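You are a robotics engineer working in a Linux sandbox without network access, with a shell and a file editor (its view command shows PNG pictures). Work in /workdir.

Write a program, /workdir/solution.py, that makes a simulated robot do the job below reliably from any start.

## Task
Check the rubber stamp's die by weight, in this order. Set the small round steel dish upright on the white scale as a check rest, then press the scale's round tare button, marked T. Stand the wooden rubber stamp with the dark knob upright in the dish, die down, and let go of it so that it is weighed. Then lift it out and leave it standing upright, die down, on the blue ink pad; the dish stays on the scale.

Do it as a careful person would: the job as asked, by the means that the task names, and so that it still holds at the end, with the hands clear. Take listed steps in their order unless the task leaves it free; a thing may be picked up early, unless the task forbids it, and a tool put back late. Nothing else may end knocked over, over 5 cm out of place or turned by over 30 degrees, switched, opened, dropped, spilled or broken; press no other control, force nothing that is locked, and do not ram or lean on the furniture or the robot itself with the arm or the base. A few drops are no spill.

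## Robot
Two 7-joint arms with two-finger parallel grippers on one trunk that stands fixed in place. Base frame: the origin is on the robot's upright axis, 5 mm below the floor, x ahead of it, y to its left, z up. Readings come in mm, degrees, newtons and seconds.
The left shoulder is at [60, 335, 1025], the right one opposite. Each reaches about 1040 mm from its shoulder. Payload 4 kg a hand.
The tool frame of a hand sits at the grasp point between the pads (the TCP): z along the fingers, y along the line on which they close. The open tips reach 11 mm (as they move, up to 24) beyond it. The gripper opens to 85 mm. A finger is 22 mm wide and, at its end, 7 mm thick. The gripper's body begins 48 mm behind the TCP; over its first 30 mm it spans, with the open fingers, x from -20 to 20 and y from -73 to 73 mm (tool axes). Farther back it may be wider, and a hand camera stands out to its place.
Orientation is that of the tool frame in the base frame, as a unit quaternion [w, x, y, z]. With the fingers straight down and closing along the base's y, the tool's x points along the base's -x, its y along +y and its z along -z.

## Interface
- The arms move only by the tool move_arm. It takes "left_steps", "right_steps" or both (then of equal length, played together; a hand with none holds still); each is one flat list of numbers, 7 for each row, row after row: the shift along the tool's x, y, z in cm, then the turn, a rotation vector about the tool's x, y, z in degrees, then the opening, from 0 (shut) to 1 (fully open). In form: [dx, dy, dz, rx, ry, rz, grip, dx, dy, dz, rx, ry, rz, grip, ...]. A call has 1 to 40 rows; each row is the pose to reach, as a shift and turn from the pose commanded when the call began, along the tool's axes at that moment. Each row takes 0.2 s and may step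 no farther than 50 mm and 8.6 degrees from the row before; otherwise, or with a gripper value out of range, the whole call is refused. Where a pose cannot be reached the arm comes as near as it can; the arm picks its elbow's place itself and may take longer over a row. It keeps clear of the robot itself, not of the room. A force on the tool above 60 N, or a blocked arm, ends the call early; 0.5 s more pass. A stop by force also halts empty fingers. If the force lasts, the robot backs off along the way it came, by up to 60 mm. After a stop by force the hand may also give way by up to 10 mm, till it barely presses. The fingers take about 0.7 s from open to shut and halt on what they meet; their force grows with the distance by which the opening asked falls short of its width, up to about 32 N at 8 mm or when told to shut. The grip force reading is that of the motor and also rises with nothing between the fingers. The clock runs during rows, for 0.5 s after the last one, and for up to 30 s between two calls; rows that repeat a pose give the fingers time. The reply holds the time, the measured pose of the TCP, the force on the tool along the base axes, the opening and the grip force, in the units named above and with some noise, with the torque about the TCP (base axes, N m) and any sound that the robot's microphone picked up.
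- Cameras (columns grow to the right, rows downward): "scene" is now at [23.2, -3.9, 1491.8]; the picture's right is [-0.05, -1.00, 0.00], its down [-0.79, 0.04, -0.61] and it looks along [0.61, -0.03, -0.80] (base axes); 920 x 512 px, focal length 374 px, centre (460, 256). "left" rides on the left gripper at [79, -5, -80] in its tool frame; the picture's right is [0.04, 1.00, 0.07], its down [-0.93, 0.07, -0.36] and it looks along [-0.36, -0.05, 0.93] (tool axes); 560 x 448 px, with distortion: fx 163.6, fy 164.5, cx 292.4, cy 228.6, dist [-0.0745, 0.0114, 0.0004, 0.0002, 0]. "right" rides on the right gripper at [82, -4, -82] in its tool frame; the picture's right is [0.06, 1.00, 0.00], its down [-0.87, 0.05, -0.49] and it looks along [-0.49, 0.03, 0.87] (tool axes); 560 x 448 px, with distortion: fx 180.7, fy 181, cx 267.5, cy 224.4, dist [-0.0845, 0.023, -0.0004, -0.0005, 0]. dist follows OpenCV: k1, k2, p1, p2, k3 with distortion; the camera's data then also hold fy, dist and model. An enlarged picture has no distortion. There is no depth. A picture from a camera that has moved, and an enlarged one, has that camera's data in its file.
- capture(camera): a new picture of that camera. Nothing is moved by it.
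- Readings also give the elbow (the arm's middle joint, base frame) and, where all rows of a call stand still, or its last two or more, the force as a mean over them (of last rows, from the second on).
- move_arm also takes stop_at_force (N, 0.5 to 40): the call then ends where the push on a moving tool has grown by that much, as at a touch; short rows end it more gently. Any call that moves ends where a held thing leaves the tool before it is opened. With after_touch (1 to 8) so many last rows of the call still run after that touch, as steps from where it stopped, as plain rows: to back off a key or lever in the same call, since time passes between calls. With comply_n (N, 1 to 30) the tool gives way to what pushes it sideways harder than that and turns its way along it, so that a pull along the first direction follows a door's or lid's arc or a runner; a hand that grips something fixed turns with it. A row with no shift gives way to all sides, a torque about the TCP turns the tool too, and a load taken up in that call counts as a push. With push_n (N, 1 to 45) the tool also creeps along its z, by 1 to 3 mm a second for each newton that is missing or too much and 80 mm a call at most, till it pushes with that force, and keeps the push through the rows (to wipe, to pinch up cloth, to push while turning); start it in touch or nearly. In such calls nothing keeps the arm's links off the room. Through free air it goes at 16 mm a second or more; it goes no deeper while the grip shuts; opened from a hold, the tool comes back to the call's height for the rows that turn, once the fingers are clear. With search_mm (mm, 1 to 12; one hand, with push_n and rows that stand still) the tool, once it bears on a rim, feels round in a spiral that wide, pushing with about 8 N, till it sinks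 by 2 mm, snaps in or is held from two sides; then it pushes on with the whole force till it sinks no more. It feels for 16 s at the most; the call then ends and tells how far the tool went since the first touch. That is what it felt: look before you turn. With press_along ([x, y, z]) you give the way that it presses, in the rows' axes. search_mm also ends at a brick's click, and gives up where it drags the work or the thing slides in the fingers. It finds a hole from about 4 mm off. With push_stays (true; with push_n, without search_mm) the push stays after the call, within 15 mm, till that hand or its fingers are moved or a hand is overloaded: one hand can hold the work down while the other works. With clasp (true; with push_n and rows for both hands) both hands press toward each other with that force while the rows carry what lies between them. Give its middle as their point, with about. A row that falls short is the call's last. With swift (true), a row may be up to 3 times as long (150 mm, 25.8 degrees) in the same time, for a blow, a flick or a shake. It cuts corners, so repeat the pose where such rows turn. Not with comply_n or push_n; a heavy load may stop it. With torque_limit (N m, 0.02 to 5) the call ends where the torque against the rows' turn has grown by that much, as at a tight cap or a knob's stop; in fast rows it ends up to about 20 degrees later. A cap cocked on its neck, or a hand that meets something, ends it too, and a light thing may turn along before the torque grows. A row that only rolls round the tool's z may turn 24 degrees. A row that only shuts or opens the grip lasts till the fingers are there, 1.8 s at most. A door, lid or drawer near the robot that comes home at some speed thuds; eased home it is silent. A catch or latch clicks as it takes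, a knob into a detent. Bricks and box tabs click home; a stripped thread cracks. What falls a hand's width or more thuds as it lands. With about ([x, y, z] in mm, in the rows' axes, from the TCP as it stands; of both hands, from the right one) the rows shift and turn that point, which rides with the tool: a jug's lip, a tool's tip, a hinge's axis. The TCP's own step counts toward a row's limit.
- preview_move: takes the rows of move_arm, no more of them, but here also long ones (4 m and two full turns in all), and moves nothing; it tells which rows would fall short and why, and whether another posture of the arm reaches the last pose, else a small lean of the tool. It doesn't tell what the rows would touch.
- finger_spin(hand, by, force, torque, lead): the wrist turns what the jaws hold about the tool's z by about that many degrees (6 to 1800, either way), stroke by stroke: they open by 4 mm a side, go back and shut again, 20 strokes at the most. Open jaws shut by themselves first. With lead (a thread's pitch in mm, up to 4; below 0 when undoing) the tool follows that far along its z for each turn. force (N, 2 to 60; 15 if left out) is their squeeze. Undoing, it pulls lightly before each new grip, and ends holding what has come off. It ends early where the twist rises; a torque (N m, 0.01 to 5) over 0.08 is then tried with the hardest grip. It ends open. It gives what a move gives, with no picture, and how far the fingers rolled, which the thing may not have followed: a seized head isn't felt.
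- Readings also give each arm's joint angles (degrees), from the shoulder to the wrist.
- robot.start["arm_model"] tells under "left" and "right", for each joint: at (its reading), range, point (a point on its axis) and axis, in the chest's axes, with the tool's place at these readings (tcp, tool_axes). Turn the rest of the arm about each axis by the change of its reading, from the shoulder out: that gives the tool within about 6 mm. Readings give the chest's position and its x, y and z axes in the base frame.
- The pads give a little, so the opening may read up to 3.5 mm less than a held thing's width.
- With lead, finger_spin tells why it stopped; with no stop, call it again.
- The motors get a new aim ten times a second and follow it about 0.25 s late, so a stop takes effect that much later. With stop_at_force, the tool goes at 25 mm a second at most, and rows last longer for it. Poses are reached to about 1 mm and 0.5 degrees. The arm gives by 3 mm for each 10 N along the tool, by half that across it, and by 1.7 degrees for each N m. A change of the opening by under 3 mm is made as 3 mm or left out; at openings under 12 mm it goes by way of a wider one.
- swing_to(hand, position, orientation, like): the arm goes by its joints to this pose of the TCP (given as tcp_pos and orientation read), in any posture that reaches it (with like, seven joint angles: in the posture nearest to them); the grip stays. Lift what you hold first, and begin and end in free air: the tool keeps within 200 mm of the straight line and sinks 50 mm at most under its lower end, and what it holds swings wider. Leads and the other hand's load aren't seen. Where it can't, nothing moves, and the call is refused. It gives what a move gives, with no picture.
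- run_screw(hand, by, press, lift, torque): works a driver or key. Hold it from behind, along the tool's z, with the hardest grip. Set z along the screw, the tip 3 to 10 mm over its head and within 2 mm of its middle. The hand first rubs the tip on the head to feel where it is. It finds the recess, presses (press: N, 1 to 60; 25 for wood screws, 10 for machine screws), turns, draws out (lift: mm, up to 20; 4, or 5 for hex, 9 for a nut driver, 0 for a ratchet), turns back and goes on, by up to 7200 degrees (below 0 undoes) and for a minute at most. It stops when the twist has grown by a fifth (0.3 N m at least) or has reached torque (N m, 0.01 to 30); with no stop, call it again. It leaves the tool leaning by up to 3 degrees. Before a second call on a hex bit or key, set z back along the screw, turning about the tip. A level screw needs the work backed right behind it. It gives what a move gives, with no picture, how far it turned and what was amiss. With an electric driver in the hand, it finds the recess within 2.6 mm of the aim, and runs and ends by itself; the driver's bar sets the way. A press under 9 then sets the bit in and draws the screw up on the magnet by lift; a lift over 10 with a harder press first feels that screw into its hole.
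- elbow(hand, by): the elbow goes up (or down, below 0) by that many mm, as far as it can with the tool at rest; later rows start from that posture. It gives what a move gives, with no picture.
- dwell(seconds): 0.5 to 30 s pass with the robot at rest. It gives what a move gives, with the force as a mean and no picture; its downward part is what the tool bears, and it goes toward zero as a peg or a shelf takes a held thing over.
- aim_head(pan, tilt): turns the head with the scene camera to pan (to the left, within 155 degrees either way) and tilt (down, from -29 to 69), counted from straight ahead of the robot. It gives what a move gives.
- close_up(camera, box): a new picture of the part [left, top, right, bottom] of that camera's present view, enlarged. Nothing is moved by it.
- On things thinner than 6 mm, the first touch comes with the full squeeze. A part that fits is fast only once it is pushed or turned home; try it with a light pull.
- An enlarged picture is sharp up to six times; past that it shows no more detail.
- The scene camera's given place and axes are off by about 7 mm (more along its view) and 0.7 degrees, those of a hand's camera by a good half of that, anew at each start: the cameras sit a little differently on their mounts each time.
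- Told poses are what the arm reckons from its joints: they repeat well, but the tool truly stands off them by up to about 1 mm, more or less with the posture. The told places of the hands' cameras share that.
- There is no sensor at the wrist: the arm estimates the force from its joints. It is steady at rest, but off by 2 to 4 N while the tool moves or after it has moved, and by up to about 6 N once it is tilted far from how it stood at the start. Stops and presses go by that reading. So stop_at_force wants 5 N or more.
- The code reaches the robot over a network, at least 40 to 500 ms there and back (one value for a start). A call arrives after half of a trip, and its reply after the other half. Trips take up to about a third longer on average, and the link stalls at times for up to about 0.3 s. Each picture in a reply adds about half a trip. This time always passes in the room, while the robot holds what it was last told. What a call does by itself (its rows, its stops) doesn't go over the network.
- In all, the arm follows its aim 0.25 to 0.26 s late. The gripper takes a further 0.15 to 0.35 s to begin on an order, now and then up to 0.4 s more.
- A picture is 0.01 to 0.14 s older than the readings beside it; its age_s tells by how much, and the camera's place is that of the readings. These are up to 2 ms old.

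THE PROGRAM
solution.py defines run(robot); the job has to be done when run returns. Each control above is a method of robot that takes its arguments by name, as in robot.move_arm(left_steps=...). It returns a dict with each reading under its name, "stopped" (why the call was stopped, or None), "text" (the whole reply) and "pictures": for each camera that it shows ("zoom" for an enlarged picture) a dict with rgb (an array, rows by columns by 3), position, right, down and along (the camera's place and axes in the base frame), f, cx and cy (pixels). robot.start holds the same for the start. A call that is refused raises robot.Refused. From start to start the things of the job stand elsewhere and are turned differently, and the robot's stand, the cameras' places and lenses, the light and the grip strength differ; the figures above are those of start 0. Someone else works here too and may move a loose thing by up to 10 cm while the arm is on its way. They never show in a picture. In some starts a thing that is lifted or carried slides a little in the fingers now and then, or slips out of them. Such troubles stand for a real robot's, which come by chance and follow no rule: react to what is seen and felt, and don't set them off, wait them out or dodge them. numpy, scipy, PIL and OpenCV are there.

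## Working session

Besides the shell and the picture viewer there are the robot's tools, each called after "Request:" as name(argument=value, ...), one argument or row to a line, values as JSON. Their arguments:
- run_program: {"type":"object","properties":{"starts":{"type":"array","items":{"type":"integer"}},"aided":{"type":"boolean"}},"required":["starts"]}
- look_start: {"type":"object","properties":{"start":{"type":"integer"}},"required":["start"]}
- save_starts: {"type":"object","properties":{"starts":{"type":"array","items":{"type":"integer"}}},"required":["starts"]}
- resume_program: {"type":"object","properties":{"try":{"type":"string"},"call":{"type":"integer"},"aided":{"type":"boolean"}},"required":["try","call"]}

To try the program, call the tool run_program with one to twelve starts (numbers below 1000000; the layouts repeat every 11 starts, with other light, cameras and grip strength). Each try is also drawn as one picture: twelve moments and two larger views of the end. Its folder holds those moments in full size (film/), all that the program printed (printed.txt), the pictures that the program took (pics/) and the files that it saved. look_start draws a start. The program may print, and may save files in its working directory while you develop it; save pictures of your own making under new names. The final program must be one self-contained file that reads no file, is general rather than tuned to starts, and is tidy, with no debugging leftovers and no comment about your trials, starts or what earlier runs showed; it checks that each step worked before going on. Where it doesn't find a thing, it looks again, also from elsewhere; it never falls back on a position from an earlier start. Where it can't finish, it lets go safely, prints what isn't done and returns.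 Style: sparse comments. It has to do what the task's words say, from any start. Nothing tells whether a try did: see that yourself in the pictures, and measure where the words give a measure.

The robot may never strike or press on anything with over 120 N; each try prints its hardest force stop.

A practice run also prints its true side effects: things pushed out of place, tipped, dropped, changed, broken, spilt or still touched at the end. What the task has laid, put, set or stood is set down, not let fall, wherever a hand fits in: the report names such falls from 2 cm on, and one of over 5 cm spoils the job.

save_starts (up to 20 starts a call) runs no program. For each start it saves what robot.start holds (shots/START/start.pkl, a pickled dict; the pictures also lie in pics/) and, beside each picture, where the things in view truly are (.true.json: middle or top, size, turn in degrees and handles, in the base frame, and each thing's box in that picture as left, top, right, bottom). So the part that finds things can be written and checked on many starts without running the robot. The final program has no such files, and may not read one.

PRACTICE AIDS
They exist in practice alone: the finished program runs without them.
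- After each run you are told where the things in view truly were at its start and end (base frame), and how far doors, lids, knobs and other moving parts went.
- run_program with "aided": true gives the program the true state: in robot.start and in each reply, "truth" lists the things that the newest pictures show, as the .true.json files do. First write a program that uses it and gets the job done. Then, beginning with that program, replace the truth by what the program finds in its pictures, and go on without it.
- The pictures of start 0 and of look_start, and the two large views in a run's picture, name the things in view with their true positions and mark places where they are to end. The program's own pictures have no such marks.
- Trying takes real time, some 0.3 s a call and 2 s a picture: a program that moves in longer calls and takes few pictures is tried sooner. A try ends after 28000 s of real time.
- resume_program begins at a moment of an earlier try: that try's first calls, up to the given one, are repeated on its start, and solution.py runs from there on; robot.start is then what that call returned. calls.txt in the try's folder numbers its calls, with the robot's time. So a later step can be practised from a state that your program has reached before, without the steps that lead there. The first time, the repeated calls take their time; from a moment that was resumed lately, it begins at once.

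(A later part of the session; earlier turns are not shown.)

Request:
run_program(
  starts=[10,12,14,16,17,19,20,21,22,24,26,29],
  aided=true,
)

```text
start 10: the program ran to its end; ended at 299 s after 172 calls; force stops 0; side effects: none; picture: runs/008_start10/film.png
truly, at the start (base frame, mm): steel thinner dish middle [697.0, -225.0, 776.0], turned -170.0 degrees; kitchen scale middle [681.0, -25.0, 765.0], turned -25.0 degrees; kitchen scale tare button middle [695.0, -126.0, 775.0], slid to -0.0 (shut 0.0, open 2.0); rubber stamp middle [727.0, 234.0, 795.0], turned -112.0 degrees; ink pad top [614.0, 465.0, 770.0], turned 176.0 degrees
truly, at the end (base frame, mm): steel thinner dish middle [684.0, -18.0, 794.0], turned -149.0 degrees; kitchen scale middle [681.0, -25.0, 765.0], turned -25.0 degrees; kitchen scale tare button middle [695.0, -126.0, 775.0], slid to -0.0 (shut 0.0, open 2.0); rubber stamp middle [612.0, 465.0, 809.0], turned 176.0 degrees; ink pad top [614.0, 465.0, 770.0], turned 176.0 degrees; ink pad middle [611.0, 430.0, 764.0], turned 176.0 degrees
truly, parts that move: kitchen scale tare button slides from 0 (shut) to 2 (open) mm: -0 at the start, -0 to 1.5 on the way, -0 at the end; left bench drawer slides from 0 (shut) to 320 (open) mm: 0 at the start, 0 to 0 on the way, 0 at the end
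Done.

start 12: the program ran to its end; ended at 329 s after 177 calls; force stops 0; side effects: none; picture: runs/008_start12/film.png
truly, at the start (base frame, mm): steel thinner dish middle [742.0, -510.0, 777.0], turned -11.0 degrees; kitchen scale middle [638.0, -187.0, 766.0], turned 76.0 degrees; kitchen scale tare button middle [735.0, -155.0, 776.0], slid to -0.0 (shut 0.0, open 2.0); rubber stamp middle [686.0, -25.0, 796.0], turned 15.0 degrees; ink pad top [635.0, 206.0, 771.0], turned -123.0 degrees; rubber band middle [694.0, -746.0, 759.0]; checked cloth middle [844.0, -282.0, 759.0], its own corners [[820.0, -148.0, 759.0], [780.0, -413.0, 759.0], [759.0, -383.0, 761.0], [844.0, -136.0, 760.0]], 50% lying open; rubber band middle [708.0, -774.0, 758.0]; ink pad middle [665.0, 186.0, 765.0], turned -123.0 degrees; small red bottle middle [782.0, -740.0, 768.0], turned -139.0 degrees
truly, at the end (base frame, mm): steel thinner dish middle [631.0, -186.0, 795.0], turned 21.0 degrees; kitchen scale middle [638.0, -187.0, 766.0], turned 76.0 degrees; kitchen scale tare button middle [735.0, -155.0, 776.0], slid to -0.0 (shut 0.0, open 2.0); rubber stamp middle [635.0, 205.0, 810.0], turned 56.0 degrees; ink pad top [635.0, 206.0, 771.0], turned -123.0 degrees; ink pad middle [665.0, 186.0, 765.0], turned -123.0 degrees
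truly, parts that move: kitchen scale tare button slides from 0 (shut) to 2 (open) mm: -0 at the start, -0 to 2 on the way, -0 at the end; left bench drawer slides from 0 (shut) to 320 (open) mm: 0 at the start, 0 to 0 on the way, 0 at the end
Done.

start 14: the program ran to its end; ended at 340 s after 180 calls; force stops 0; side effects: none; picture: runs/008_start14/film.png
truly, at the start (base frame, mm): steel thinner dish middle [805.0, -356.0, 778.0], turned -37.0 degrees; kitchen scale middle [655.0, -26.0, 767.0], turned 27.0 degrees; kitchen scale tare button middle [742.0, -78.0, 777.0], slid to -0.0 (shut 0.0, open 2.0); rubber stamp middle [608.0, 406.0, 797.0], turned -137.0 degrees; ink pad top [674.0, 569.0, 772.0], turned 76.0 degrees
truly, at the end (base frame, mm): steel thinner dish middle [651.0, -19.0, 796.0], turned -6.0 degrees; kitchen scale middle [655.0, -26.0, 767.0], turned 27.0 degrees; kitchen scale tare button middle [742.0, -78.0, 777.0], slid to -0.0 (shut 0.0, open 2.0); rubber stamp middle [674.0, 569.0, 811.0], turned -105.0 degrees; ink pad top [674.0, 569.0, 772.0], turned 76.0 degrees
truly, parts that move: kitchen scale tare button slides from 0 (shut) to 2 (open) mm: -0 at the start, -0 to 0.2 on the way, -0 at the end; left bench drawer slides from 0 (shut) to 320 (open) mm: 0 at the start, 0 to 0 on the way, 0 at the end
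Done.

start 16: the program ran to its end; ended at 985 s after 540 calls; force stops 0; side effects: stamp tipped; stamp on the floor; stamp was dropped, not set down; picture: runs/008_start16/film.png
truly, at the start (base frame, mm): steel thinner dish middle [720.0, -408.0, 768.0], turned 27.0 degrees; kitchen scale middle [794.0, -10.0, 757.0], turned -66.0 degrees; kitchen scale tare button middle [738.0, -94.0, 767.0], slid to -0.0 (shut 0.0, open 2.0); rubber stamp middle [631.0, 233.0, 786.0], turned -122.0 degrees; ink pad top [651.0, 435.0, 761.0], turned 125.0 degrees; ink pad middle [622.0, 414.0, 756.0], turned 125.0 degrees
truly, at the end (base frame, mm): steel thinner dish middle [802.0, -8.0, 786.0], turned 56.0 degrees; kitchen scale middle [795.0, -10.0, 757.0], turned -66.0 degrees; kitchen scale tare button middle [738.0, -94.0, 767.0], slid to -0.0 (shut 0.0, open 2.0); rubber stamp middle [632.0, -142.0, 12.0], turned -58.0 degrees; ink pad top [651.0, 435.0, 762.0], turned 125.0 degrees; ink pad middle [622.0, 414.0, 756.0], turned 125.0 degrees
truly, parts that move: kitchen scale tare button slides from 0 (shut) to 2 (open) mm: -0 at the start, -0 to 1.4 on the way, -0 at the end; left bench drawer slides from 0 (shut) to 320 (open) mm: 0 at the start, 0 to 0 on the way, 0 at the end
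Setback: the stamp slipped out of the fingers
Setback: the stamp is no longer where it was
Setback: the ink pad is no longer where it was
Setback: the ink pad is no longer where it was
Setback: the ink pad is no longer where it was
Setback: the ink pad is no longer where it was
Setback while withdrawing: the left arm falls short
Setback: the stamp is not to be seen
Setback while withdrawing: the left arm falls short
Setback: the stamp is not to be seen
Setback: the right arm falls short
Setback: the right arm falls short
Setback: the right arm falls short
Setback: the right arm falls short
Setback: the right arm falls short
Setback: the right arm falls short
Setback: the right arm falls short
Not done: stand the stamp on the ink pad

start 17: the program ran to its end; ended at 351 s after 173 calls; force stops 0; side effects: none; picture: runs/008_start17/film.png
truly, at the start (base frame, mm): steel thinner dish middle [761.0, -345.0, 766.0], turned 7.0 degrees; kitchen scale middle [776.0, 24.0, 756.0], turned -154.0 degrees; kitchen scale tare button middle [689.0, 78.0, 765.0], slid to -0.0 (shut 0.0, open 2.0); rubber stamp middle [749.0, 306.0, 785.0], turned -132.0 degrees; ink pad top [667.0, 354.0, 760.0], turned 65.0 degrees; ink pad middle [635.0, 369.0, 754.0], turned 65.0 degrees
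truly, at the end (base frame, mm): steel thinner dish middle [780.0, 18.0, 785.0], turned 39.0 degrees; kitchen scale middle [776.0, 24.0, 756.0], turned -154.0 degrees; kitchen scale tare button middle [689.0, 78.0, 765.0], slid to -0.0 (shut 0.0, open 2.0); rubber stamp middle [667.0, 353.0, 799.0], turned -115.0 degrees; ink pad top [667.0, 354.0, 760.0], turned 65.0 degrees; ink pad middle [635.0, 369.0, 754.0], turned 65.0 degrees
truly, parts that move: kitchen scale tare button slides from 0 (shut) to 2 (open) mm: -0 at the start, -0 to 2 on the way, -0 at the end; left bench drawer slides from 0 (shut) to 320 (open) mm: 0 at the start, 0 to 0 on the way, 0 at the end
Done.

start 19: the program ran to its end; ended at 378 s after 251 calls; force stops 0; side effects: none; picture: runs/008_start19/film.png
truly, at the start (base frame, mm): steel thinner dish middle [628.0, -378.0, 779.0], turned 77.0 degrees; kitchen scale middle [665.0, -16.0, 768.0], turned -85.0 degrees; kitchen scale tare button middle [584.0, -78.0, 778.0], slid to -0.0 (shut 0.0, open 2.0); rubber stamp middle [733.0, 264.0, 798.0], turned 120.0 degrees; ink pad top [615.0, 398.0, 773.0], turned -103.0 degrees; ink pad middle [650.0, 390.0, 767.0], turned -103.0 degrees; left bench drawer middle [697.0, 63.0, 605.0], slid to 0.0 (shut 0.0, open 320.0)
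truly, at the end (base frame, mm): steel thinner dish middle [675.0, -16.0, 797.0], turned 109.0 degrees; kitchen scale middle [665.0, -16.0, 768.0], turned -85.0 degrees; kitchen scale tare button middle [584.0, -78.0, 778.0], slid to -0.0 (shut 0.0, open 2.0); rubber stamp middle [616.0, 397.0, 812.0], turned 78.0 degrees; ink pad top [615.0, 398.0, 773.0], turned -103.0 degrees; ink pad middle [650.0, 390.0, 767.0], turned -103.0 degrees
truly, parts that move: kitchen scale tare button slides from 0 (shut) to 2 (open) mm: -0 at the start, -0 to 1.5 on the way, -0 at the end; left bench drawer slides from 0 (shut) to 320 (open) mm: 0 at the start, 0 to 0 on the way, 0 at the end
Setback: the dish has left its place on the scale
Done.

start 20: the program ran to its end; ended at 321 s after 196 calls; force stops 0; side effects: none; picture: runs/008_start20/film.png
truly, at the start (base frame, mm): steel thinner dish middle [696.0, -451.0, 778.0], turned 139.0 degrees; kitchen scale middle [654.0, -106.0, 767.0], turned -93.0 degrees; kitchen scale tare button middle [565.0, -156.0, 777.0], slid to -0.0 (shut 0.0, open 2.0); rubber stamp middle [677.0, 78.0, 797.0], turned 136.0 degrees; ink pad top [611.0, 255.0, 772.0], turned 9.0 degrees; ink pad middle [605.0, 291.0, 766.0], turned 9.0 degrees
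truly, at the end (base frame, mm): steel thinner dish middle [663.0, -107.0, 796.0], turned -179.0 degrees; kitchen scale middle [654.0, -106.0, 767.0], turned -93.0 degrees; kitchen scale tare button middle [565.0, -156.0, 777.0], slid to -0.0 (shut 0.0, open 2.0); rubber stamp middle [610.0, 254.0, 811.0], turned -171.0 degrees; ink pad top [612.0, 255.0, 772.0], turned 9.0 degrees; ink pad middle [606.0, 291.0, 766.0], turned 9.0 degrees
truly, parts that move: kitchen scale tare button slides from 0 (shut) to 2 (open) mm: -0 at the start, -0 to 2 on the way, -0 at the end; left bench drawer slides from 0 (shut) to 320 (open) mm: 0 at the start, 0 to 0 on the way, 0 at the end
Setback: the dish is no longer where it was
Done.

start 21: the program ran to its end; ended at 282 s after 173 calls; force stops 0; side effects: none; picture: runs/008_start21/film.png
truly, at the start (base frame, mm): steel thinner dish middle [697.0, -225.0, 776.0], turned -170.0 degrees; kitchen scale middle [681.0, -25.0, 765.0], turned -25.0 degrees; kitchen scale tare button middle [695.0, -127.0, 775.0], slid to -0.0 (shut 0.0, open 2.0); rubber stamp middle [727.0, 234.0, 795.0], turned -112.0 degrees; ink pad top [614.0, 465.0, 770.0], turned 176.0 degrees; ink pad middle [611.0, 429.0, 764.0], turned 176.0 degrees
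truly, at the end (base frame, mm): steel thinner dish middle [684.0, -18.0, 794.0], turned -149.0 degrees; kitchen scale middle [681.0, -25.0, 765.0], turned -25.0 degrees; kitchen scale tare button middle [695.0, -127.0, 775.0], slid to -0.0 (shut 0.0, open 2.0); rubber stamp middle [614.0, 467.0, 809.0], turned 172.0 degrees; ink pad top [614.0, 465.0, 770.0], turned 176.0 degrees; ink pad middle [611.0, 429.0, 764.0], turned 176.0 degrees
truly, parts that move: kitchen scale tare button slides from 0 (shut) to 2 (open) mm: -0 at the start, -0 to 1.2 on the way, -0 at the end; left bench drawer slides from 0 (shut) to 320 (open) mm: 0 at the start, 0 to 0 on the way, 0 at the end
Done.

start 22: the program ran to its end; ended at 353 s after 181 calls; force stops 0; side effects: none; picture: runs/008_start22/film.png
truly, at the start (base frame, mm): steel thinner dish middle [648.0, -510.0, 775.0], turned -57.0 degrees; kitchen scale middle [661.0, -124.0, 764.0], turned -90.0 degrees; kitchen scale tare button middle [575.0, -179.0, 774.0], slid to -0.0 (shut 0.0, open 2.0); rubber stamp middle [574.0, 107.0, 794.0], turned 100.0 degrees; ink pad top [676.0, 427.0, 769.0], turned 87.0 degrees; ink pad middle [640.0, 429.0, 763.0], turned 87.0 degrees; checked cloth middle [823.0, -191.0, 758.0], its own corners [[790.0, -58.0, 758.0], [769.0, -325.0, 758.0], [746.0, -297.0, 759.0], [813.0, -45.0, 759.0]], 50% lying open
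truly, at the end (base frame, mm): steel thinner dish middle [669.0, -123.0, 793.0], turned -15.0 degrees; kitchen scale middle [661.0, -124.0, 764.0], turned -90.0 degrees; kitchen scale tare button middle [575.0, -179.0, 774.0], slid to -0.0 (shut 0.0, open 2.0); rubber stamp middle [678.0, 427.0, 808.0], turned 87.0 degrees; ink pad top [676.0, 427.0, 769.0], turned 87.0 degrees; ink pad middle [640.0, 429.0, 763.0], turned 87.0 degrees
truly, parts that move: kitchen scale tare button slides from 0 (shut) to 2 (open) mm: -0 at the start, -0 to 1.4 on the way, -0 at the end; left bench drawer slides from 0 (shut) to 320 (open) mm: 0 at the start, 0 to 0 on the way, 0 at the end
Done.

start 24: the program ran to its end; ended at 770 s after 535 calls; force stops 0; side effects: stamp tipped; picture: runs/008_start24/film.png
truly, at the start (base frame, mm): steel thinner dish middle [789.0, -289.0, 762.0], turned 119.0 degrees; kitchen scale middle [692.0, -49.0, 750.0], turned -90.0 degrees; kitchen scale tare button middle [605.0, -103.0, 761.0], slid to -0.0 (shut 0.0, open 2.0); rubber stamp middle [676.0, 266.0, 780.0], turned 46.0 degrees; ink pad top [749.0, 600.0, 755.0], turned 84.0 degrees; paddle tin middle [690.0, -871.0, 796.0], turned -86.0 degrees
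truly, at the end (base frame, mm): steel thinner dish middle [701.0, -50.0, 780.0], turned 135.0 degrees; kitchen scale middle [692.0, -49.0, 750.0], turned -90.0 degrees; kitchen scale tare button middle [605.0, -103.0, 761.0], slid to -0.0 (shut 0.0, open 2.0); rubber stamp middle [706.0, 228.0, 765.0], turned -129.0 degrees; ink pad top [749.0, 600.0, 755.0], turned 84.0 degrees
truly, parts that move: kitchen scale tare button slides from 0 (shut) to 2 (open) mm: -0 at the start, -0 to 1.8 on the way, -0 at the end; left bench drawer slides from 0 (shut) to 320 (open) mm: 0 at the start, 0 to 0 on the way, 0 at the end
Setback: the dish slipped out of the fingers
Setback: the stamp slipped out of the fingers
Setback: no grip takes the stamp to the dish
Setback: no grip takes the stamp to the dish
Setback: no grip takes the stamp to the dish
Setback: no grip takes the stamp to the dish
Setback: no grip takes the stamp to the dish
Setback: no grip takes the stamp to the dish
Setback: no grip takes the stamp to the dish
Setback: no grip takes the stamp to the dish
Setback: no grip takes the stamp to the dish
Setback: no grip takes the stamp to the dish
Setback: no grip takes the stamp to the dish
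Setback: no grip takes the stamp to the dish
Setback: no grip takes the stamp to the dish
Not done: weigh the stamp in the dish; stand the stamp on the ink pad

start 26: the program ran to its end; ended at 356 s after 173 calls; force stops 0; side effects: none; picture: runs/008_start26/film.png
truly, at the start (base frame, mm): steel thinner dish middle [821.0, -362.0, 777.0], turned 0.0 degrees; kitchen scale middle [708.0, -26.0, 766.0], turned 159.0 degrees; kitchen scale tare button middle [688.0, 74.0, 776.0], slid to -0.0 (shut 0.0, open 2.0); rubber stamp middle [641.0, 209.0, 796.0], turned 25.0 degrees; ink pad top [602.0, 269.0, 771.0], turned 21.0 degrees; ink pad middle [589.0, 303.0, 765.0], turned 21.0 degrees; wooden ink paddle middle [704.0, -935.0, 872.0], turned -83.0 degrees
truly, at the end (base frame, mm): steel thinner dish middle [706.0, -35.0, 795.0], turned 31.0 degrees; kitchen scale middle [708.0, -26.0, 766.0], turned 159.0 degrees; kitchen scale tare button middle [688.0, 74.0, 776.0], slid to -0.0 (shut 0.0, open 2.0); rubber stamp middle [602.0, 268.0, 810.0], turned 21.0 degrees; ink pad top [602.0, 269.0, 771.0], turned 21.0 degrees; ink pad middle [589.0, 303.0, 765.0], turned 21.0 degrees
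truly, parts that move: kitchen scale tare button slides from 0 (shut) to 2 (open) mm: -0 at the start, -0 to 0.2 on the way, -0 at the end; left bench drawer slides from 0 (shut) to 320 (open) mm: 0 at the start, 0 to 0 on the way, 0 at the end
Done.

start 29: the program ran to its end; ended at 295 s after 174 calls; force stops 0; side effects: none; picture: runs/008_start29/film.png
truly, at the start (base frame, mm): steel thinner dish middle [703.0, -302.0, 761.0], turned -20.0 degrees; kitchen scale middle [671.0, -62.0, 750.0], turned -6.0 degrees; kitchen scale tare button middle [716.0, -154.0, 760.0], slid to -0.0 (shut 0.0, open 2.0); rubber stamp middle [661.0, 163.0, 780.0], turned 78.0 degrees; ink pad top [741.0, 371.0, 755.0], turned 120.0 degrees; ink pad middle [710.0, 353.0, 749.0], turned 120.0 degrees
truly, at the end (base frame, mm): steel thinner dish middle [669.0, -52.0, 779.0], turned -4.0 degrees; kitchen scale middle [671.0, -62.0, 750.0], turned -6.0 degrees; kitchen scale tare button middle [716.0, -154.0, 760.0], slid to -0.0 (shut 0.0, open 2.0); rubber stamp middle [743.0, 374.0, 794.0], turned 119.0 degrees; ink pad top [742.0, 371.0, 755.0], turned 120.0 degrees
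truly, parts that move: kitchen scale tare button slides from 0 (shut) to 2 (open) mm: -0 at the start, -0 to 1.8 on the way, -0 at the end; left bench drawer slides from 0 (shut) to 320 (open) mm: 0 at the start, 0 to 0 on the way, 0 at the end
Done.
```

```bash
cd /workdir && cat > lg.sh <<'EOF'
#!/bin/sh
# lg.sh run t0 t1 [grep -v pattern]
awk -v a=$2 -v b=$3 '$1>=a && $1<=b' runs/$1/log.txt | tr -s ' ' | sed 's/\[ /[/g; s/ \]/]/g' | grep -Ev "${4:-XXXX}" | cut -c1-200
EOF
chmod +x lg.sh; grep -E "PRINT|PLAN" runs/008_start16/log.txt | cut -c1-170 | head -22; ./lg.sh 008_start16 150 345 ' find #|mo . [0-9]+ \[.* o 85| fit #.* (scale|dish)'
```

```text
  36.2   PLAN 0.0 ('right', array([ 714.1, -364.9,  791.5]), array([ 0., 30.,  0.]), array([30., 30.,  0.]))
 147.5   PLAN 0.49 ('left', array([628.5, 234.9, 818.8]), array([-30.,  30.,  -0.]), array([-12.5,  30.1,  -0. ]))
 217.8   PLAN 0.06 ('left', array([801.1,  -6.1, 837.8]), array([-30.,  30.,  -0.]), array([20.9, 30. , -0.4]))
 239.0 PRINT Setback: the stamp slipped out of the fingers
 258.4   PLAN 6.98 ('left', array([641.7, 177.2, 772.9]), array([-115.9,  -20. ,    0. ]), array([36.8, 69.9,  0. ]))
 279.7 PRINT Setback: the stamp is no longer where it was
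 301.4   PLAN 6.67 ('left', array([649.9, 102. , 775.8]), array([-116.6,  -20. ,    0. ]), array([35.6, 70.2,  0. ]))
 339.1 PRINT Setback: the ink pad is no longer where it was
 386.0   PLAN 6.72 ('left', array([652.3, 101.5, 774.1]), array([-116.8,  -20. ,    0. ]), array([35.6, 70.9,  0. ]))
 423.3 PRINT Setback: the ink pad is no longer where it was
 475.1   PLAN 6.71 ('left', array([654.4, 100.5, 773.8]), array([-116.3,  -20. ,    0. ]), array([35.9, 71.1, -0. ]))
 511.3 PRINT Setback: the ink pad is no longer where it was
 553.4   PLAN 5.24 ('left', array([655.1, 101.5, 784. ]), array([-117.2,  -10. ,    0. ]), array([34.9, 68.3,  0. ]))
 589.5 PRINT Setback: the ink pad is no longer where it was
 608.8 PRINT Setback while withdrawing: the left arm falls short
 724.2 PRINT Setback: the stamp is not to be seen
 733.3 PRINT Setback while withdrawing: the left arm falls short
 852.5 PRINT Setback: the stamp is not to be seen
 887.1 PRINT Setback: the right arm falls short
 902.9 PRINT Setback: the right arm falls short
 918.8 PRINT Setback: the right arm falls short
 934.5 PRINT Setback: the right arm falls short
 156.9 mo l 1 [627.1 234.4 896.3] [-30 30 0] o 56.4 J [-15 33 -25 104 1 18 26] E [279 394 1379] 
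 158.9 mo l 7 9 [628.9 234.9 864.1] [-30 30 0] o 56.4 J [-14 36 -23 106 2 13 26] E [300 394 1365] 
 158.9 confirm stamp
 158.9 fit #53 stamp [631.5 233.4 789.8] y58 t0 s0.985 q0.89 | y-122.0 t0 err [0.5 0.4 3.8]
 162.3 mo l 10 9 [629.5 234.2 818.7] [-30 30 0] o 56.4 J [-12 42 -22 108 3 6 26] E [330 394 1341] 
 164.2 mo l 1 [629.9 234.8 818.6] [-30 30 0] o 27.6 J [-13 42 -22 108 3 5 26] E [330 398 1340] 
 164.2 carry
 166.8 mo l 10 [629.8 234.8 892.1] [-30 30 0] o 27.6 J [-15 34 -25 105 2 16 25] E [282 396 1376] 
 170.8 mo l 17 [799.9 -8.5 890.7] [-13 30 0] o 27.6 J [29 59 7 47 2 46 -16] E [376 158 1243] 
 170.8 confirm dish
 170.8 aim
 170.8 fit #55 stamp [801.5 -10.3 862.] y74 t3 s0.985 q0.89 | y-105.0 t0 err [0.5 -1.3 3.]
 170.8 set_down
 172.8 mo l 1 [800.6 -6.7 890.3] [-13 30 3] o 27.6 J [32 59 10 46 4 47 -19] E [371 144 1238] 
 175.6 mo l 11 7 [801.1 -6.9 850.] [-12 31 3] o 27.6 J [32 62 10 49 4 41 -20] E [376 136 1224] 
 178.7 mo l 27 5 [800.7 -6.3 842.4] [-13 31 3] o 27.6 J [32 62 10 50 4 40 -20] E [378 137 1222] row 13 (left hand): TOUCH; the 
 181.1 mo l 20 7 [800.1 -7.2 841.7] [-13 31 3] o 27.6 J [32 62 10 50 4 40 -20] E [378 137 1223] row 10 (left hand): TOUCH; the 
 182.5 mo l 1 [800.7 -7.2 841.] [-13 30 3] o 56.0 J [32 62 10 49 4 41 -20] E [379 137 1220] 
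 182.5 inspect stamp
 183.7 mo l 3 [800.2 -7.3 898.] [-13 30 3] o 56.0 J [32 59 10 46 4 47 -19] E [370 145 1241] 
 185.2 mo l 4 [747.3 98.5 895.8] [-15 30 0] o 56.0 J [20 45 2 75 2 30 -6] E [342 231 1321] 
 186.6 fit #57 stamp [805.9 -17. 793.6] y76 t1 s1.006 q0.68 | y-105.0 t0 err [3.9 -10. -15.4]
 191.4 fit #59 stamp [805.7 -6.6 792.2] y74 t0 s1.062 q0.78 | y-105.0 t0 err [3.7 0.4 -16.8]
 191.4 TRI [57, 59] stamp [803.3 -7.1 810.2] y75 t0 s0.969 q0.72 | y-105.0 t0 err [1.3 -0.1 1.2]
 201.9 shows_zero
 204.1 ZERO #60 False
 204.1 inspect ink pad
 207.3 fit #62 ink pad [650.1 432.5 768.7] y126 t0 s0.973 q0.78 | y125.0 tNone err [-0.9 -2.5 7.7]
 209.4 fit #64 ink pad [650.4 434.4 768.7] y126 t0 s0.983 q0.80 | y125.0 tNone err [-0.6 -0.6 7.7]
 209.4 TRI [62, 64] ink pad [651.3 434.5 763.1] y126 t0 s1.002 q0.78 | y125.0 tNone err [0.3 -0.5 2.1]
 209.4 inspect stamp
 213.7 fit #66 stamp [805.9 -16.7 793.3] y76 t1 s1.016 q0.68 | y-105.0 t0 err [3.9 -9.7 -15.7]
 217.8 fit #68 stamp [805.6 -6.7 792.2] y75 t0 s1.060 q0.78 | y-105.0 t0 err [3.6 0.3 -16.8]
 217.8 TRI [66, 68] stamp [803.3 -7.2 809.1] y75 t0 s0.976 q0.72 | y-105.0 t0 err [1.3 -0.2 0.1]
 217.8 PLAN 0.06 ('left', array([801.1, -6.1, 837.8]), array([-30., 30., -0.]), array([20.9, 30. , -0.4]))
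 217.8 pick stamp
 227.4 mo l 1 [801.5 -7.2 897.3] [-30 30 0] o 56.0 J [21 58 -6 47 2 45 6] E [396 209 1247] 
 228.6 mo l 3 9 [801.2 -6.1 882.3] [-30 30 0] o 56.0 J [21 59 -6 49 2 43 6] E [399 208 1243] 
 228.6 confirm stamp
 228.6 fit #69 stamp [801.7 -7.3 809.1] y75 t0 s0.976 q0.77 | y-105.0 t0 err [-0.3 -0.3 0.1]
 231.7 mo l 9 9 [799. -6.1 837.8] [-30 30 0] o 56.0 J [21 62 -6 51 2 38 6] E [407 204 1226] 
 233.1 mo l 1 [798.6 -6. 838.8] [-30 30 0] o 27.6 J [21 61 -6 51 2 38 6] E [407 204 1227] 
 233.1 carry
 235.0 mo l 7 [798.7 -6.3 892.3] [-30 30 0] o 27.6 J [21 58 -6 48 2 45 6] E [396 208 1246] 
 239.0 mo l 26 [698.8 287.9 891.6] [4 30 -1] o 0.0 J [10 36 7 95 0 19 -9] E [305 290 1365] row 18 (left hand): the held thing left the tool; the commanded pose is now the 
 239.0 PRINT Setback: the stamp slipped out of the fingers
 239.0 withdraw
 239.7 mo l 1 [698.4 288.3 897.4] [4 30 -1] o 0.0 J [10 36 7 95 0 20 -9] E [302 291 1367] 
 242.6 sw l 0 [270.3 299.8 930.3] [-10 10 0] o 0.0 J [-7 -11 -11 141 -5 40 10] E [-24 325 1437] 
 242.6 inspect ink pad
 246.1 mo l 11 [588.5 329.8 895.6] [0 30 0] o 0.0 J [-1 25 -1 116 5 9 -4] E [235 339 1407] 
 247.6 mo l 1 [587.7 329.7 895.5] [0 30 0] o 84.8 J [-1 25 -1 116 5 9 -4] E [235 339 1408] 
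 247.6 fit #71 ink pad [650.1 432.4 768.7] y126 t0 s0.973 q0.78 | y125.0 tNone err [-0.9 -2.6 7.7]
 249.9 mo l 3 [588.1 417.9 896.8] [15 30 0] o 84.8 J [-2 25 8 115 2 10 -10] E [239 340 1405] 
 249.9 fit #73 ink pad [650.7 434.2 768.7] y126 t0 s0.981 q0.80 | y125.0 tNone err [-0.3 -0.8 7.7]
 249.9 TRI [71, 73] ink pad [651.4 434.4 763.1] y126 t0 s1.003 q0.77 | y125.0 tNone err [0.4 -0.6 2.1]
 249.9 inspect stamp
 253.7 mo l 9 [647. 184.2 896.7] [-15 30 0] o 84.8 J [11 32 -4 101 6 17 -4] E [281 294 1381] 
 253.7 fit #75 stamp [654.7 202.4 768.6] y-26 t90 s0.973 q0.86 | y-26.0 t91 err [0.7 -0.6 6.6]
 258.4 mo l 2 [603.2 193. 896.3] [-15 30 0] o 84.8 J [10 28 -4 110 6 12 -4] E [253 300 1397] 
 258.4 fit #77 stamp [653.7 202.9 768.7] y-26 t90 s0.975 q0.83 | y-26.0 t91 err [-0.3 -0.1 6.7]
 258.4 TRI [75, 77] stamp [654.2 203. 762.5] y-26 t90 s1.000 q0.84 | y-26.0 t91 err [0.2 0. 0.5]
 258.4 PLAN 6.98 ('left', array([641.7, 177.2, 772.9]), array([-115.9, -20. , 0.]), array([36.8, 69.9, 0.]))
 258.4 pick stamp
 274.6 mo l 26 [641.7 176.9 896.8] [-116 -20 0] o 84.8 J [13 49 -26 67 41 74 71] E [370 267 1302] 
 276.0 mo l 1 [641.7 176.8 896.7] [-116 -20 0] o 56.0 J [13 49 -26 67 41 74 71] E [370 267 1302] 
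 279.7 mo l 16 9 [641.3 177.5 817.1] [-116 -20 0] o 56.0 J [13 54 -23 72 44 65 66] E [393 257 1272] 
 279.7 confirm stamp
 279.7 fit #78 stamp [654.3 204.6 762.5] y-26 t90 s1.000 q0.03 | y-27.0 t91 err [-8.7 77.6 0.5]
 279.7 PRINT Setback: the stamp is no longer where it was
 279.7 withdraw
 282.2 mo l 4 [641.1 177.5 897.] [-116 -20 0] o 56.0 J [12 49 -27 68 42 74 71] E [370 271 1303] 
 286.2 sw l 0 [270.2 300.2 929.9] [-10 10 0] o 56.0 J [-9 -11 -13 141 -6 40 10] E [-22 322 1437] 
 286.2 inspect ink pad
 289.8 mo l 11 [588.6 330.1 896.4] [0 30 0] o 56.0 J [-1 24 -2 116 7 9 -7] E [235 339 1408] 
 290.9 mo l 1 [588.6 330.1 896.5] [0 30 0] o 84.8 J [-1 24 -2 116 7 9 -7] E [234 339 1408] 
 290.9 fit #80 ink pad [650.1 432.3 768.7] y126 t0 s0.973 q0.78 | y125.0 tNone err [-0.9 -2.7 7.7]
 293.2 mo l 3 [586.7 417.8 896.5] [15 30 0] o 84.8 J [-4 25 6 115 4 11 -11] E [238 346 1406] 
 293.2 fit #82 ink pad [650.6 434.1 768.7] y126 t0 s0.981 q0.80 | y125.0 tNone err [-0.4 -0.9 7.7]
 293.2 TRI [80, 82] ink pad [651.3 434.3 763.1] y126 t0 s1.003 q0.78 | y125.0 tNone err [0.3 -0.7 2.1]
 293.2 inspect stamp
 297.4 mo l 11 [603.8 105.3 896.1] [-30 30 0] o 84.8 J [10 32 -14 104 10 15 1] E [277 298 1384] 
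 297.4 fit #84 stamp [662.4 126.8 769.] y-26 t91 s0.972 q0.82 | y-27.0 t91 err [-0.6 -0.2 7.]
 301.4 mo l 3 [610.1 117.8 897.2] [-15 30 0] o 84.8 J [26 30 4 105 9 15 -16] E [255 242 1387] 
 301.4 fit #86 stamp [662.1 127.3 768.8] y-26 t90 s0.976 q0.82 | y-27.0 t91 err [-0.9 0.3 6.8]
 301.4 TRI [84, 86] stamp [662.7 127.4 765.6] y-27 t90 s0.987 q0.81 | y-27.0 t91 err [-0.3 0.4 3.6]
 301.4 PLAN 6.67 ('left', array([649.9, 102. , 775.8]), array([-116.6, -20. , 0.]), array([35.6, 70.2, 0.]))
 301.4 pick stamp
 315.9 mo l 26 [650.5 101.5 895.7] [-117 -20 0] o 84.8 J [22 54 -21 55 37 79 72] E [376 206 1273] 
 317.2 mo l 1 [650.6 101.6 895.7] [-117 -20 0] o 56.0 J [22 54 -21 55 37 79 72] E [376 206 1273] 
 320.9 mo l 15 9 [649.6 102.1 821.4] [-117 -20 0] o 56.0 J [22 58 -19 60 39 71 68] E [393 198 1246] 
 320.9 confirm stamp
 320.9 fit #87 stamp [661.2 122.8 765.6] y-27 t90 s0.987 q0.77 | y-27.0 t91 err [-1.8 -4.2 3.6]
 325.1 mo l 10 9 [648.5 97.5 775.5] [-117 -20 0] o 56.0 J [23 62 -18 61 40 67 65] E [403 188 1223] 
 326.5 mo l 1 [648.5 97.3 775.7] [-117 -20 0] o 28.1 J [23 62 -18 61 40 67 66] E [403 189 1224] 
 326.5 carry
 329.0 mo l 10 [647.8 97.7 852.7] [-117 -20 0] o 28.1 J [23 56 -20 58 38 74 70] E [384 199 1260] 
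 336.0 mo l 28 [644.4 322.5 851.6] [-13 42 0] o 28.1 J [-24 40 -26 117 -8 -14 30] E [299 444 1351] 
 339.1 mo l 13 [643.5 428. 852.4] [36 70 0] o 27.6 J [-2 57 -19 123 -47 -80 12] E [410 350 1258] 
 339.1 confirm ink pad
 339.1 fit #88 ink pad [649.9 435.1 763.1] y126 t0 s1.003 q0.11 | y125.0 tNone err [-1.1 0.1 2.1]
 339.1 PRINT Setback: the ink pad is no longer where it was
 339.1 withdraw
 339.1 carry
```

View /workdir/runs/008_start16/film.png

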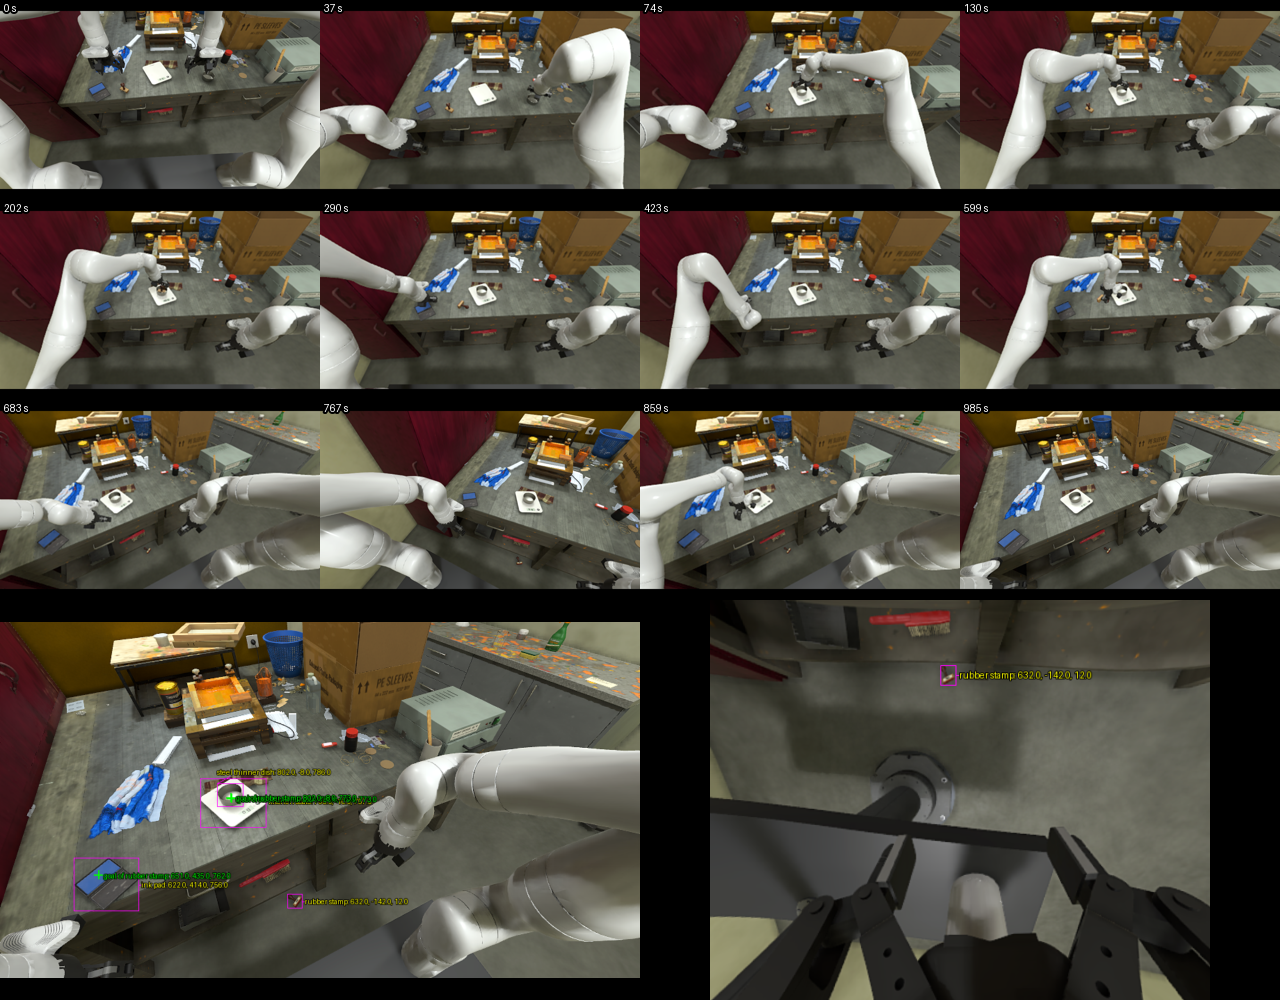

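```bash
cd /workdir && ./lg.sh 008_start16 339 366 ' find #'; ./lg.sh 008_start16 553 640 ' find #' | head -50;  ./lg.sh 008_start16 724 740 ' find #'| head; ./lg.sh 008_start16 870 900 ' find #'
```

```text
 339.1 mo l 13 [643.5 428. 852.4] [36 70 0] o 27.6 J [-2 57 -19 123 -47 -80 12] E [410 350 1258] 
 339.1 confirm ink pad
 339.1 fit #88 ink pad [649.9 435.1 763.1] y126 t0 s1.003 q0.11 | y125.0 tNone err [-1.1 0.1 2.1]
 339.1 PRINT Setback: the ink pad is no longer where it was
 339.1 withdraw
 339.1 carry
 345.5 mo l 28 [647.5 202.6 852.2] [-69 8 0] o 27.6 J [-5 50 -26 73 15 57 49] E [377 364 1300] 
 348.8 mo l 13 [648.5 97.1 853.5] [-117 -20 0] o 27.6 J [22 57 -21 58 39 75 69] E [386 202 1258] 
 355.0 mo l 28 7 [648.2 97. 797.8] [-117 -20 0] o 27.6 J [23 60 -20 60 40 69 66] E [399 194 1234] 
 358.3 mo l 14 7 [648.1 95.7 774.6] [-117 -20 0] o 27.6 J [23 62 -19 61 41 67 64] E [404 190 1222] 
 359.5 mo l 3 7 [648.9 96.1 774.5] [-117 -20 0] o 27.6 J [23 62 -19 62 41 66 65] E [404 191 1224] 
 361.0 mo l 3 7 [649.1 96.2 774.5] [-117 -20 0] o 27.6 J [23 62 -19 61 41 67 65] E [404 190 1222] row 3 (left hand): TOUCH; the c 
 362.4 mo l 1 [649.3 97.2 774.1] [-117 -20 -1] o 56.4 J [23 63 -19 60 40 67 66] E [406 191 1220] 
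 364.4 mo l 7 [649. 97. 897.4] [-117 -20 0] o 56.4 J [23 54 -21 54 37 80 73] E [377 204 1272] 
 553.4 mo l 4 [618.2 119.8 896.1] [-15 30 0] o 85.2 J [25 31 3 104 7 15 -13] E [260 244 1385] 
 553.4 fit #119 stamp [667.4 124.4 768.8] y-26 t90 s0.977 q0.83 | y-26.0 t91 err [-0.6 0.4 6.8]
 553.4 TRI [117, 119] stamp [666.2 123.1 774.2] y-27 t78 s0.954 q0.63 | y-26.0 t91 err [-1.8 -0.9 12.2]
 553.4 PLAN 5.24 ('left', array([655.1, 101.5, 784.]), array([-117.2, -10. , 0.]), array([34.9, 68.3, 0.]))
 553.4 pick stamp
 567.3 mo l 24 [655.6 101.2 896.5] [-117 -10 0] o 85.2 J [16 55 -26 52 31 79 78] E [390 242 1270] 
 568.7 mo l 1 [655.4 101. 896.2] [-117 -10 0] o 56.4 J [16 55 -26 52 31 79 78] E [390 242 1270] 
 572.1 mo l 14 9 [655.1 101.8 829.] [-117 -10 0] o 56.4 J [15 58 -26 58 34 70 75] E [406 243 1248] 
 572.1 confirm stamp
 572.1 fit #120 stamp [665.4 118.5 774.2] y-27 t78 s0.954 q0.62 | y-26.0 t91 err [-2.6 -5.5 12.2]
 575.6 mo l 10 9 [654.2 96.7 784.1] [-117 -10 0] o 56.4 J [16 62 -25 60 35 66 73] E [416 235 1227] 
 577.5 mo l 1 [654.1 97.1 784.2] [-117 -10 0] o 28.1 J [16 62 -25 60 35 66 73] E [416 235 1227] 
 577.5 carry
 579.6 mo l 8 [654.5 97.1 845.8] [-117 -10 0] o 28.1 J [16 57 -26 57 34 72 75] E [401 240 1254] 
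 586.0 mo l 28 [648.8 338.3 846.1] [-8 46 0] o 28.1 J [-26 42 -28 120 -11 -24 32] E [310 460 1338] 
 589.5 mo l 11 [649. 432.3 846.5] [35 68 0] o 28.1 J [-7 57 -23 122 -45 -80 16] E [409 377 1255] 
 589.5 confirm ink pad
 589.5 fit #121 ink pad [649.1 437.9 762.1] y126 t0 s1.008 q0.07 | y125.0 tNone err [-1.9 2.9 1.1]
 589.5 PRINT Setback: the ink pad is no longer where it was
 589.5 withdraw
 589.5 carry
 595.8 mo l 28 [652.6 191.8 845.9] [-74 12 0] o 28.1 J [-8 52 -31 72 16 56 54] E [384 382 1288] 
 598.7 mo l 11 [653.5 96.8 845.] [-118 -10 0] o 28.1 J [16 58 -28 57 35 73 74] E [402 242 1253] 
 604.9 mo l 28 7 [654.1 97.1 788.9] [-117 -10 0] o 28.1 J [15 62 -26 60 36 67 73] E [417 238 1228] 
 606.5 mo l 5 7 [654.6 96.2 783.6] [-117 -10 0] o 28.1 J [16 62 -26 60 36 66 72] E [418 236 1226] 
 607.6 mo l 3 7 [654.7 96.3 783.6] [-117 -10 0] o 28.1 J [16 62 -26 60 36 66 72] E [418 237 1226] 
 608.8 mo l 3 7 [654.8 96.3 783.6] [-117 -10 1] o 28.1 J [15 62 -26 60 36 65 72] E [417 238 1227] 
 608.8 PRINT Setback while withdrawing: the left arm falls short
 611.3 mo l 6 [654.7 98.2 882.6] [-118 -10 0] o 28.1 J [15 56 -28 53 33 78 77] E [395 244 1264] 
 612.2 mo l 1 [654.6 96.2 897.] [-117 -10 1] o 28.1 J [16 54 -28 53 33 78 77] E [389 243 1272] 
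 617.0 sw l 0 [270. 300.1 929.5] [-10 10 0] o 28.1 J [-8 -11 -12 141 -5 40 10] E [-23 324 1437] 
 617.0 inspect ink pad
 620.5 mo l 11 [588. 329.4 896.7] [0 30 0] o 27.6 J [-2 24 -2 116 4 9 -4] E [234 340 1408] 
 622.3 mo l 1 [588.2 329.4 896.6] [0 30 0] o 85.2 J [-2 24 -2 116 4 9 -4] E [234 340 1408] ['heard: thud']
 622.3 fit #123 ink pad [650.1 432.4 768.7] y126 t0 s0.973 q0.77 | y125.0 tNone err [-0.9 -2.6 6.7]
 623.8 mo l 3 [586.9 418.9 896.3] [15 30 0] o 85.2 J [-3 25 6 115 2 10 -9] E [239 346 1406] 
 623.8 fit #125 ink pad [650.6 434.4 768.7] y126 t0 s0.981 q0.79 | y125.0 tNone err [-0.4 -0.6 6.7]
 623.8 TRI [123, 125] ink pad [651.5 434.6 762.4] y126 t0 s1.007 q0.77 | y125.0 tNone err [0.5 -0.4 0.4]
 623.8 inspect stamp
 627.5 mo l 13 [941. 319.9 895.5] [0 40 0] o 85.2 J [1 64 0 40 2 36 -2] E [438 330 1210] 
 629.6 mo l 3 [937.1 406.2 897.] [0 40 0] o 85.2 J [-8 64 -5 40 0 36 7] E [433 389 1210] 
 629.6 survey 0
 636.3 sw l 0 [270.1 300.1 930.1] [-10 10 0] o 85.2 J [-9 -11 -13 141 -5 40 10] E [-23 323 1437] 
 637.4 survey 25
 724.2 mo l 3 [724.7 384.3 896.] [0 30 0] o 85.2 J [-16 40 -16 88 18 24 -8] E [317 408 1349] 
 724.2 PRINT Setback: the stamp is not to be seen
 724.2 withdraw
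 724.2 carry
 731.0 mo l 27 [657.3 101.1 760.8] [-117 -11 0] o 85.6 J [12 66 -34 60 46 67 68] E [435 256 1201] 
 731.8 mo l 1 [657.4 101.1 760.6] [-117 -10 0] o 85.6 J [12 66 -35 60 46 67 68] E [436 257 1200] 
 732.5 mo l 1 [657.3 101. 760.6] [-117 -11 0] o 85.6 J [12 66 -34 60 46 67 68] E [435 256 1200] 
 733.3 mo l 1 [657.3 100.7 760.6] [-118 -11 0] o 85.6 J [12 66 -34 60 46 67 68] E [435 255 1200] 
 733.3 PRINT Setback while withdrawing: the left arm falls short
 735.3 mo l 7 [645.7 88.9 870.4] [-118 -9 0] o 84.8 J [12 58 -39 56 43 78 71] E [408 262 1251] 
 873.2 sw l 0 [269.8 300.3 930.] [-10 10 0] o 56.0 J [-10 -12 -14 141 -6 40 11] E [-25 320 1437] 
 873.2 inspect ink pad
 876.1 mo l 11 [589.7 328.5 895.5] [0 30 0] o 56.0 J [-2 25 -3 116 7 10 -7] E [236 341 1407] 
 877.5 mo l 1 [589.7 328.5 895.7] [0 30 0] o 85.2 J [-2 25 -3 116 7 10 -7] E [236 341 1407] 
 877.5 fit #203 ink pad [650. 432.2 768.7] y126 t0 s0.971 q0.78 | y125.0 tNone err [-1. -2.8 6.7]
 879.1 mo l 3 [587.2 417.9 897.] [15 30 0] o 85.2 J [-3 25 6 116 5 10 -12] E [238 344 1406] 
 879.1 fit #205 ink pad [650.5 434.3 768.7] y126 t0 s0.982 q0.80 | y125.0 tNone err [-0.5 -0.7 6.7]
 879.1 TRI [203, 205] ink pad [651.4 434.4 762.6] y126 t0 s1.005 q0.77 | y125.0 tNone err [0.4 -0.6 0.6]
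 879.1 inspect stamp
 882.2 sw l 0 [270.2 299.8 930.4] [-10 10 0] o 85.2 J [-8 -11 -12 141 -5 40 10] E [-24 324 1437] 
 884.2 mo r 28 [237.8 -324.6 929.1] [4 11 0] o 85.2 J [-46 -22 -29 145 -20 46 36] E [-54 -220 1415] 
 885.5 mo r 28 [236.2 -325.7 929.] [3 11 0] o 85.2 J [-62 -26 -35 145 -27 50 48] E [-33 -167 1402] 
 886.3 mo r 28 [235.4 -326.8 929.6] [3 11 0] o 85.2 J [-65 -27 -36 145 -28 51 51] E [-27 -156 1398] 
 887.1 mo r 28 [234.9 -327.5 929.5] [3 11 0] o 85.2 J [-68 -28 -37 145 -29 52 53] E [-23 -147 1395] 
 887.1 PRINT Setback: the right arm falls short
 887.1 withdraw
 890.5 sw r 0 [270. -300.7 929.8] [10 10 0] o 85.2 J [-8 -11 -12 141 -6 40 11] E [-23 -323 1437] 
 890.5 inspect ink pad
 893.2 mo l 11 [589.5 328.3 895.4] [0 30 0] o 85.2 J [-1 25 -2 116 5 10 -5] E [236 339 1407] 
 893.2 fit #207 ink pad [650.1 432.1 768.7] y126 t0 s0.972 q0.77 | y125.0 tNone err [-0.9 -2.9 6.7]
 895.0 mo l 3 [586.4 418.9 896.8] [15 30 0] o 85.2 J [-3 25 7 116 3 10 -10] E [238 344 1406] 
 895.0 fit #209 ink pad [650.5 434.4 768.7] y126 t0 s0.982 q0.80 | y125.0 tNone err [-0.5 -0.6 6.7]
 895.0 TRI [207, 209] ink pad [651.4 434.6 762.] y126 t0 s1.008 q0.77 | y125.0 tNone err [0.4 -0.4 0.]
 895.0 inspect stamp
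 898.0 sw l 0 [269.5 300.3 930.5] [-10 10 0] o 84.8 J [-8 -12 -12 141 -5 40 9] E [-26 324 1437] 
 900.0 mo r 28 [237.7 -325. 929.5] [4 11 0] o 85.2 J [-46 -22 -29 145 -20 46 35] E [-54 -221 1415] 
```

```bash
cd /workdir && grep -E "PRINT|PLAN|left the tool|TRI.*(stamp|dish)" runs/008_start24/log.txt | tr -s ' '| cut -c1-170 | head -16;  grep -B7 -E "PRINT Set" runs/008_start19/log.txt runs/008_start20/log.txt -h | tr -s ' '| cut -c1-170; grep -h cpu runs/008*/log.txt | tr '\n' ' '
```

```text
 33.0 TRI [12, 14] dish [ 789.7 -289.5 759.2] y0 t0 s1.013 q0.77 | y119.0 t0 err [ 0.7 -0.5 -2.8]
 33.0 PLAN 0.0 ('right', array([ 784.7, -334.1, 781. ]), array([ 0., 30., 0.]), array([20., 30., 0.]))
 48.4 mo r 14 [ 752.5 -227.6 819.6] [ 8 30 0] o 0.0 J [ 0 50 -15 84 32 19 -26] E [ 381 -337 1297] row 7 (right hand): the held thing left the tool; the commanded pose is 
 48.4 PRINT Setback: the dish slipped out of the fingers
 67.0 TRI [21, 23] dish [ 772.3 -229.8 760.3] y0 t0 s1.012 q0.78 | y122.0 t0 err [ 1.3 0.2 -1.7]
 67.0 PLAN 0.0 ('right', array([ 756. , -188. , 782.1]), array([15., 30., 0.]), array([25., 30., 0.]))
 103.3 TRI [28, 30] dish [702. -50. 779.1] y0 t0 s1.010 q0.81 | y135.0 t0 err [ 1. -0. -0.9]
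 114.2 TRI [36, 38] dish [702.1 -50.2 778.5] y0 t0 s1.014 q0.81 | y135.0 t0 err [ 1.1 -0.2 -1.5]
 157.2 TRI [51, 53] dish [700.9 -50.3 779.9] y0 t0 s1.007 q0.80 | y135.0 t0 err [-0.1 -0.3 -0.1]
 163.8 TRI [55, 57] dish [700.8 -50.2 780.5] y0 t0 s1.004 q0.80 | y135.0 t0 err [-0.2 -0.2 0.5]
 176.6 TRI [59, 61] stamp [676.3 266. 781.5] y46 t1 s0.991 q0.89 | y46.0 t0 err [ 0.3 -0. 1.5]
 176.6 PLAN 0.27 ('left', array([673.9, 266.8, 810.6]), array([-15., 30., -0.]), array([-17.6, 30. , 0.6]))
 199.6 mo l 18 [684.7 111.4 886.4] [-16 30 0] o 0.0 J [ 3 42 -28 90 49 28 -43] E [ 342 320 1337] row 9 (left hand): the held thing left the tool; the commanded pose is no
 199.6 PRINT Setback: the stamp slipped out of the fingers
 224.2 TRI [72, 74] dish [700.8 -49.8 779.9] y0 t0 s1.008 q0.81 | y135.0 t0 err [-0.2 0.2 -0.1]
 231.4 TRI [76, 78] dish [701. -49.8 780.3] y0 t0 s1.005 q0.81 | y135.0 t0 err [0. 0.2 0.3]
 120.1 mo l 4 [617.4 92.1 908.8] [-30 30 0] o 85.1 J [ 7 33 -20 100 19 20 -7] E [ 286 308 1379] 
 120.1 find #41 z806 dish [661.3 8.9 784.5] y0 t0 s1.064 q0.83 | y108.0 t0 err [ 2.3 -4.1 -12.5]
 120.1 fit #42 dish [661.3 8.5 784.6] y0 t0 s1.058 q0.85 | y108.0 t0 err [ 2.3 -4.5 -12.4]
 123.0 mo l 4 [603.5 -5.8 906.9] [-30 30 0] o 85.1 J [ 25 35 -11 94 20 23 -19] E [ 282 232 1369] 
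 123.0 find #43 z806 dish [661.2 13.7 784.5] y0 t0 s1.065 q0.84 | y108.0 t0 err [ 2.2 0.7 -12.5]
 123.0 fit #44 dish [661.3 14.3 784.6] y0 t0 s1.060 q0.83 | y108.0 t0 err [ 2.3 1.3 -12.4]
 123.0 TRI [42, 44] dish [659.5 12.3 797.4] y0 t0 s1.001 q0.83 | y108.0 t0 err [ 0.5 -0.7 0.4]
 123.0 PRINT Setback: the dish has left its place on the scale
--
 35.9 PLAN 0.02 ('right', array([ 692.4, -407.3, 800.2]), array([ 0., 30., 0.]), array([20., 30., 0.]))
 35.9 pick dish
 40.4 mo r 7 [ 691.7 -407.7 908.8] [ 0 30 0] o 85.1 J [-26 37 -26 93 28 24 -14] E [ 285 -446 1361] 
 41.9 mo r 1 [ 691.6 -407.5 908.4] [ 0 30 0] o 37.6 J [-26 37 -26 93 28 24 -14] E [ 285 -447 1361] 
 45.1 mo r 13 9 [ 693.4 -407.8 844.7] [ 0 30 0] o 37.6 J [-21 42 -19 97 31 14 -18] E [ 320 -437 1338] 
 45.1 confirm dish
 45.1 fit #15 dish [ 704.1 -453.4 778.4] y0 t0 s1.008 q-0.01 | y140.0 t0 err [99.1 17.6 0.4]
 45.1 PRINT Setback: the dish is no longer where it was
 299.2 cpu 84.985308528  328.9 cpu 79.114359567  340.3 cpu 86.325736133  985.0 cpu 196.817717897  350.5 cpu 83.81244918  377.8 cpu 97.204378844  321.1 cpu 85.718104416  282.4 cpu 82.178962251  352.6 cpu 78.996623012  769.6 cpu 288.481494718  356.2 cpu 84.393369604  295.3 cpu 78.638111496 
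```

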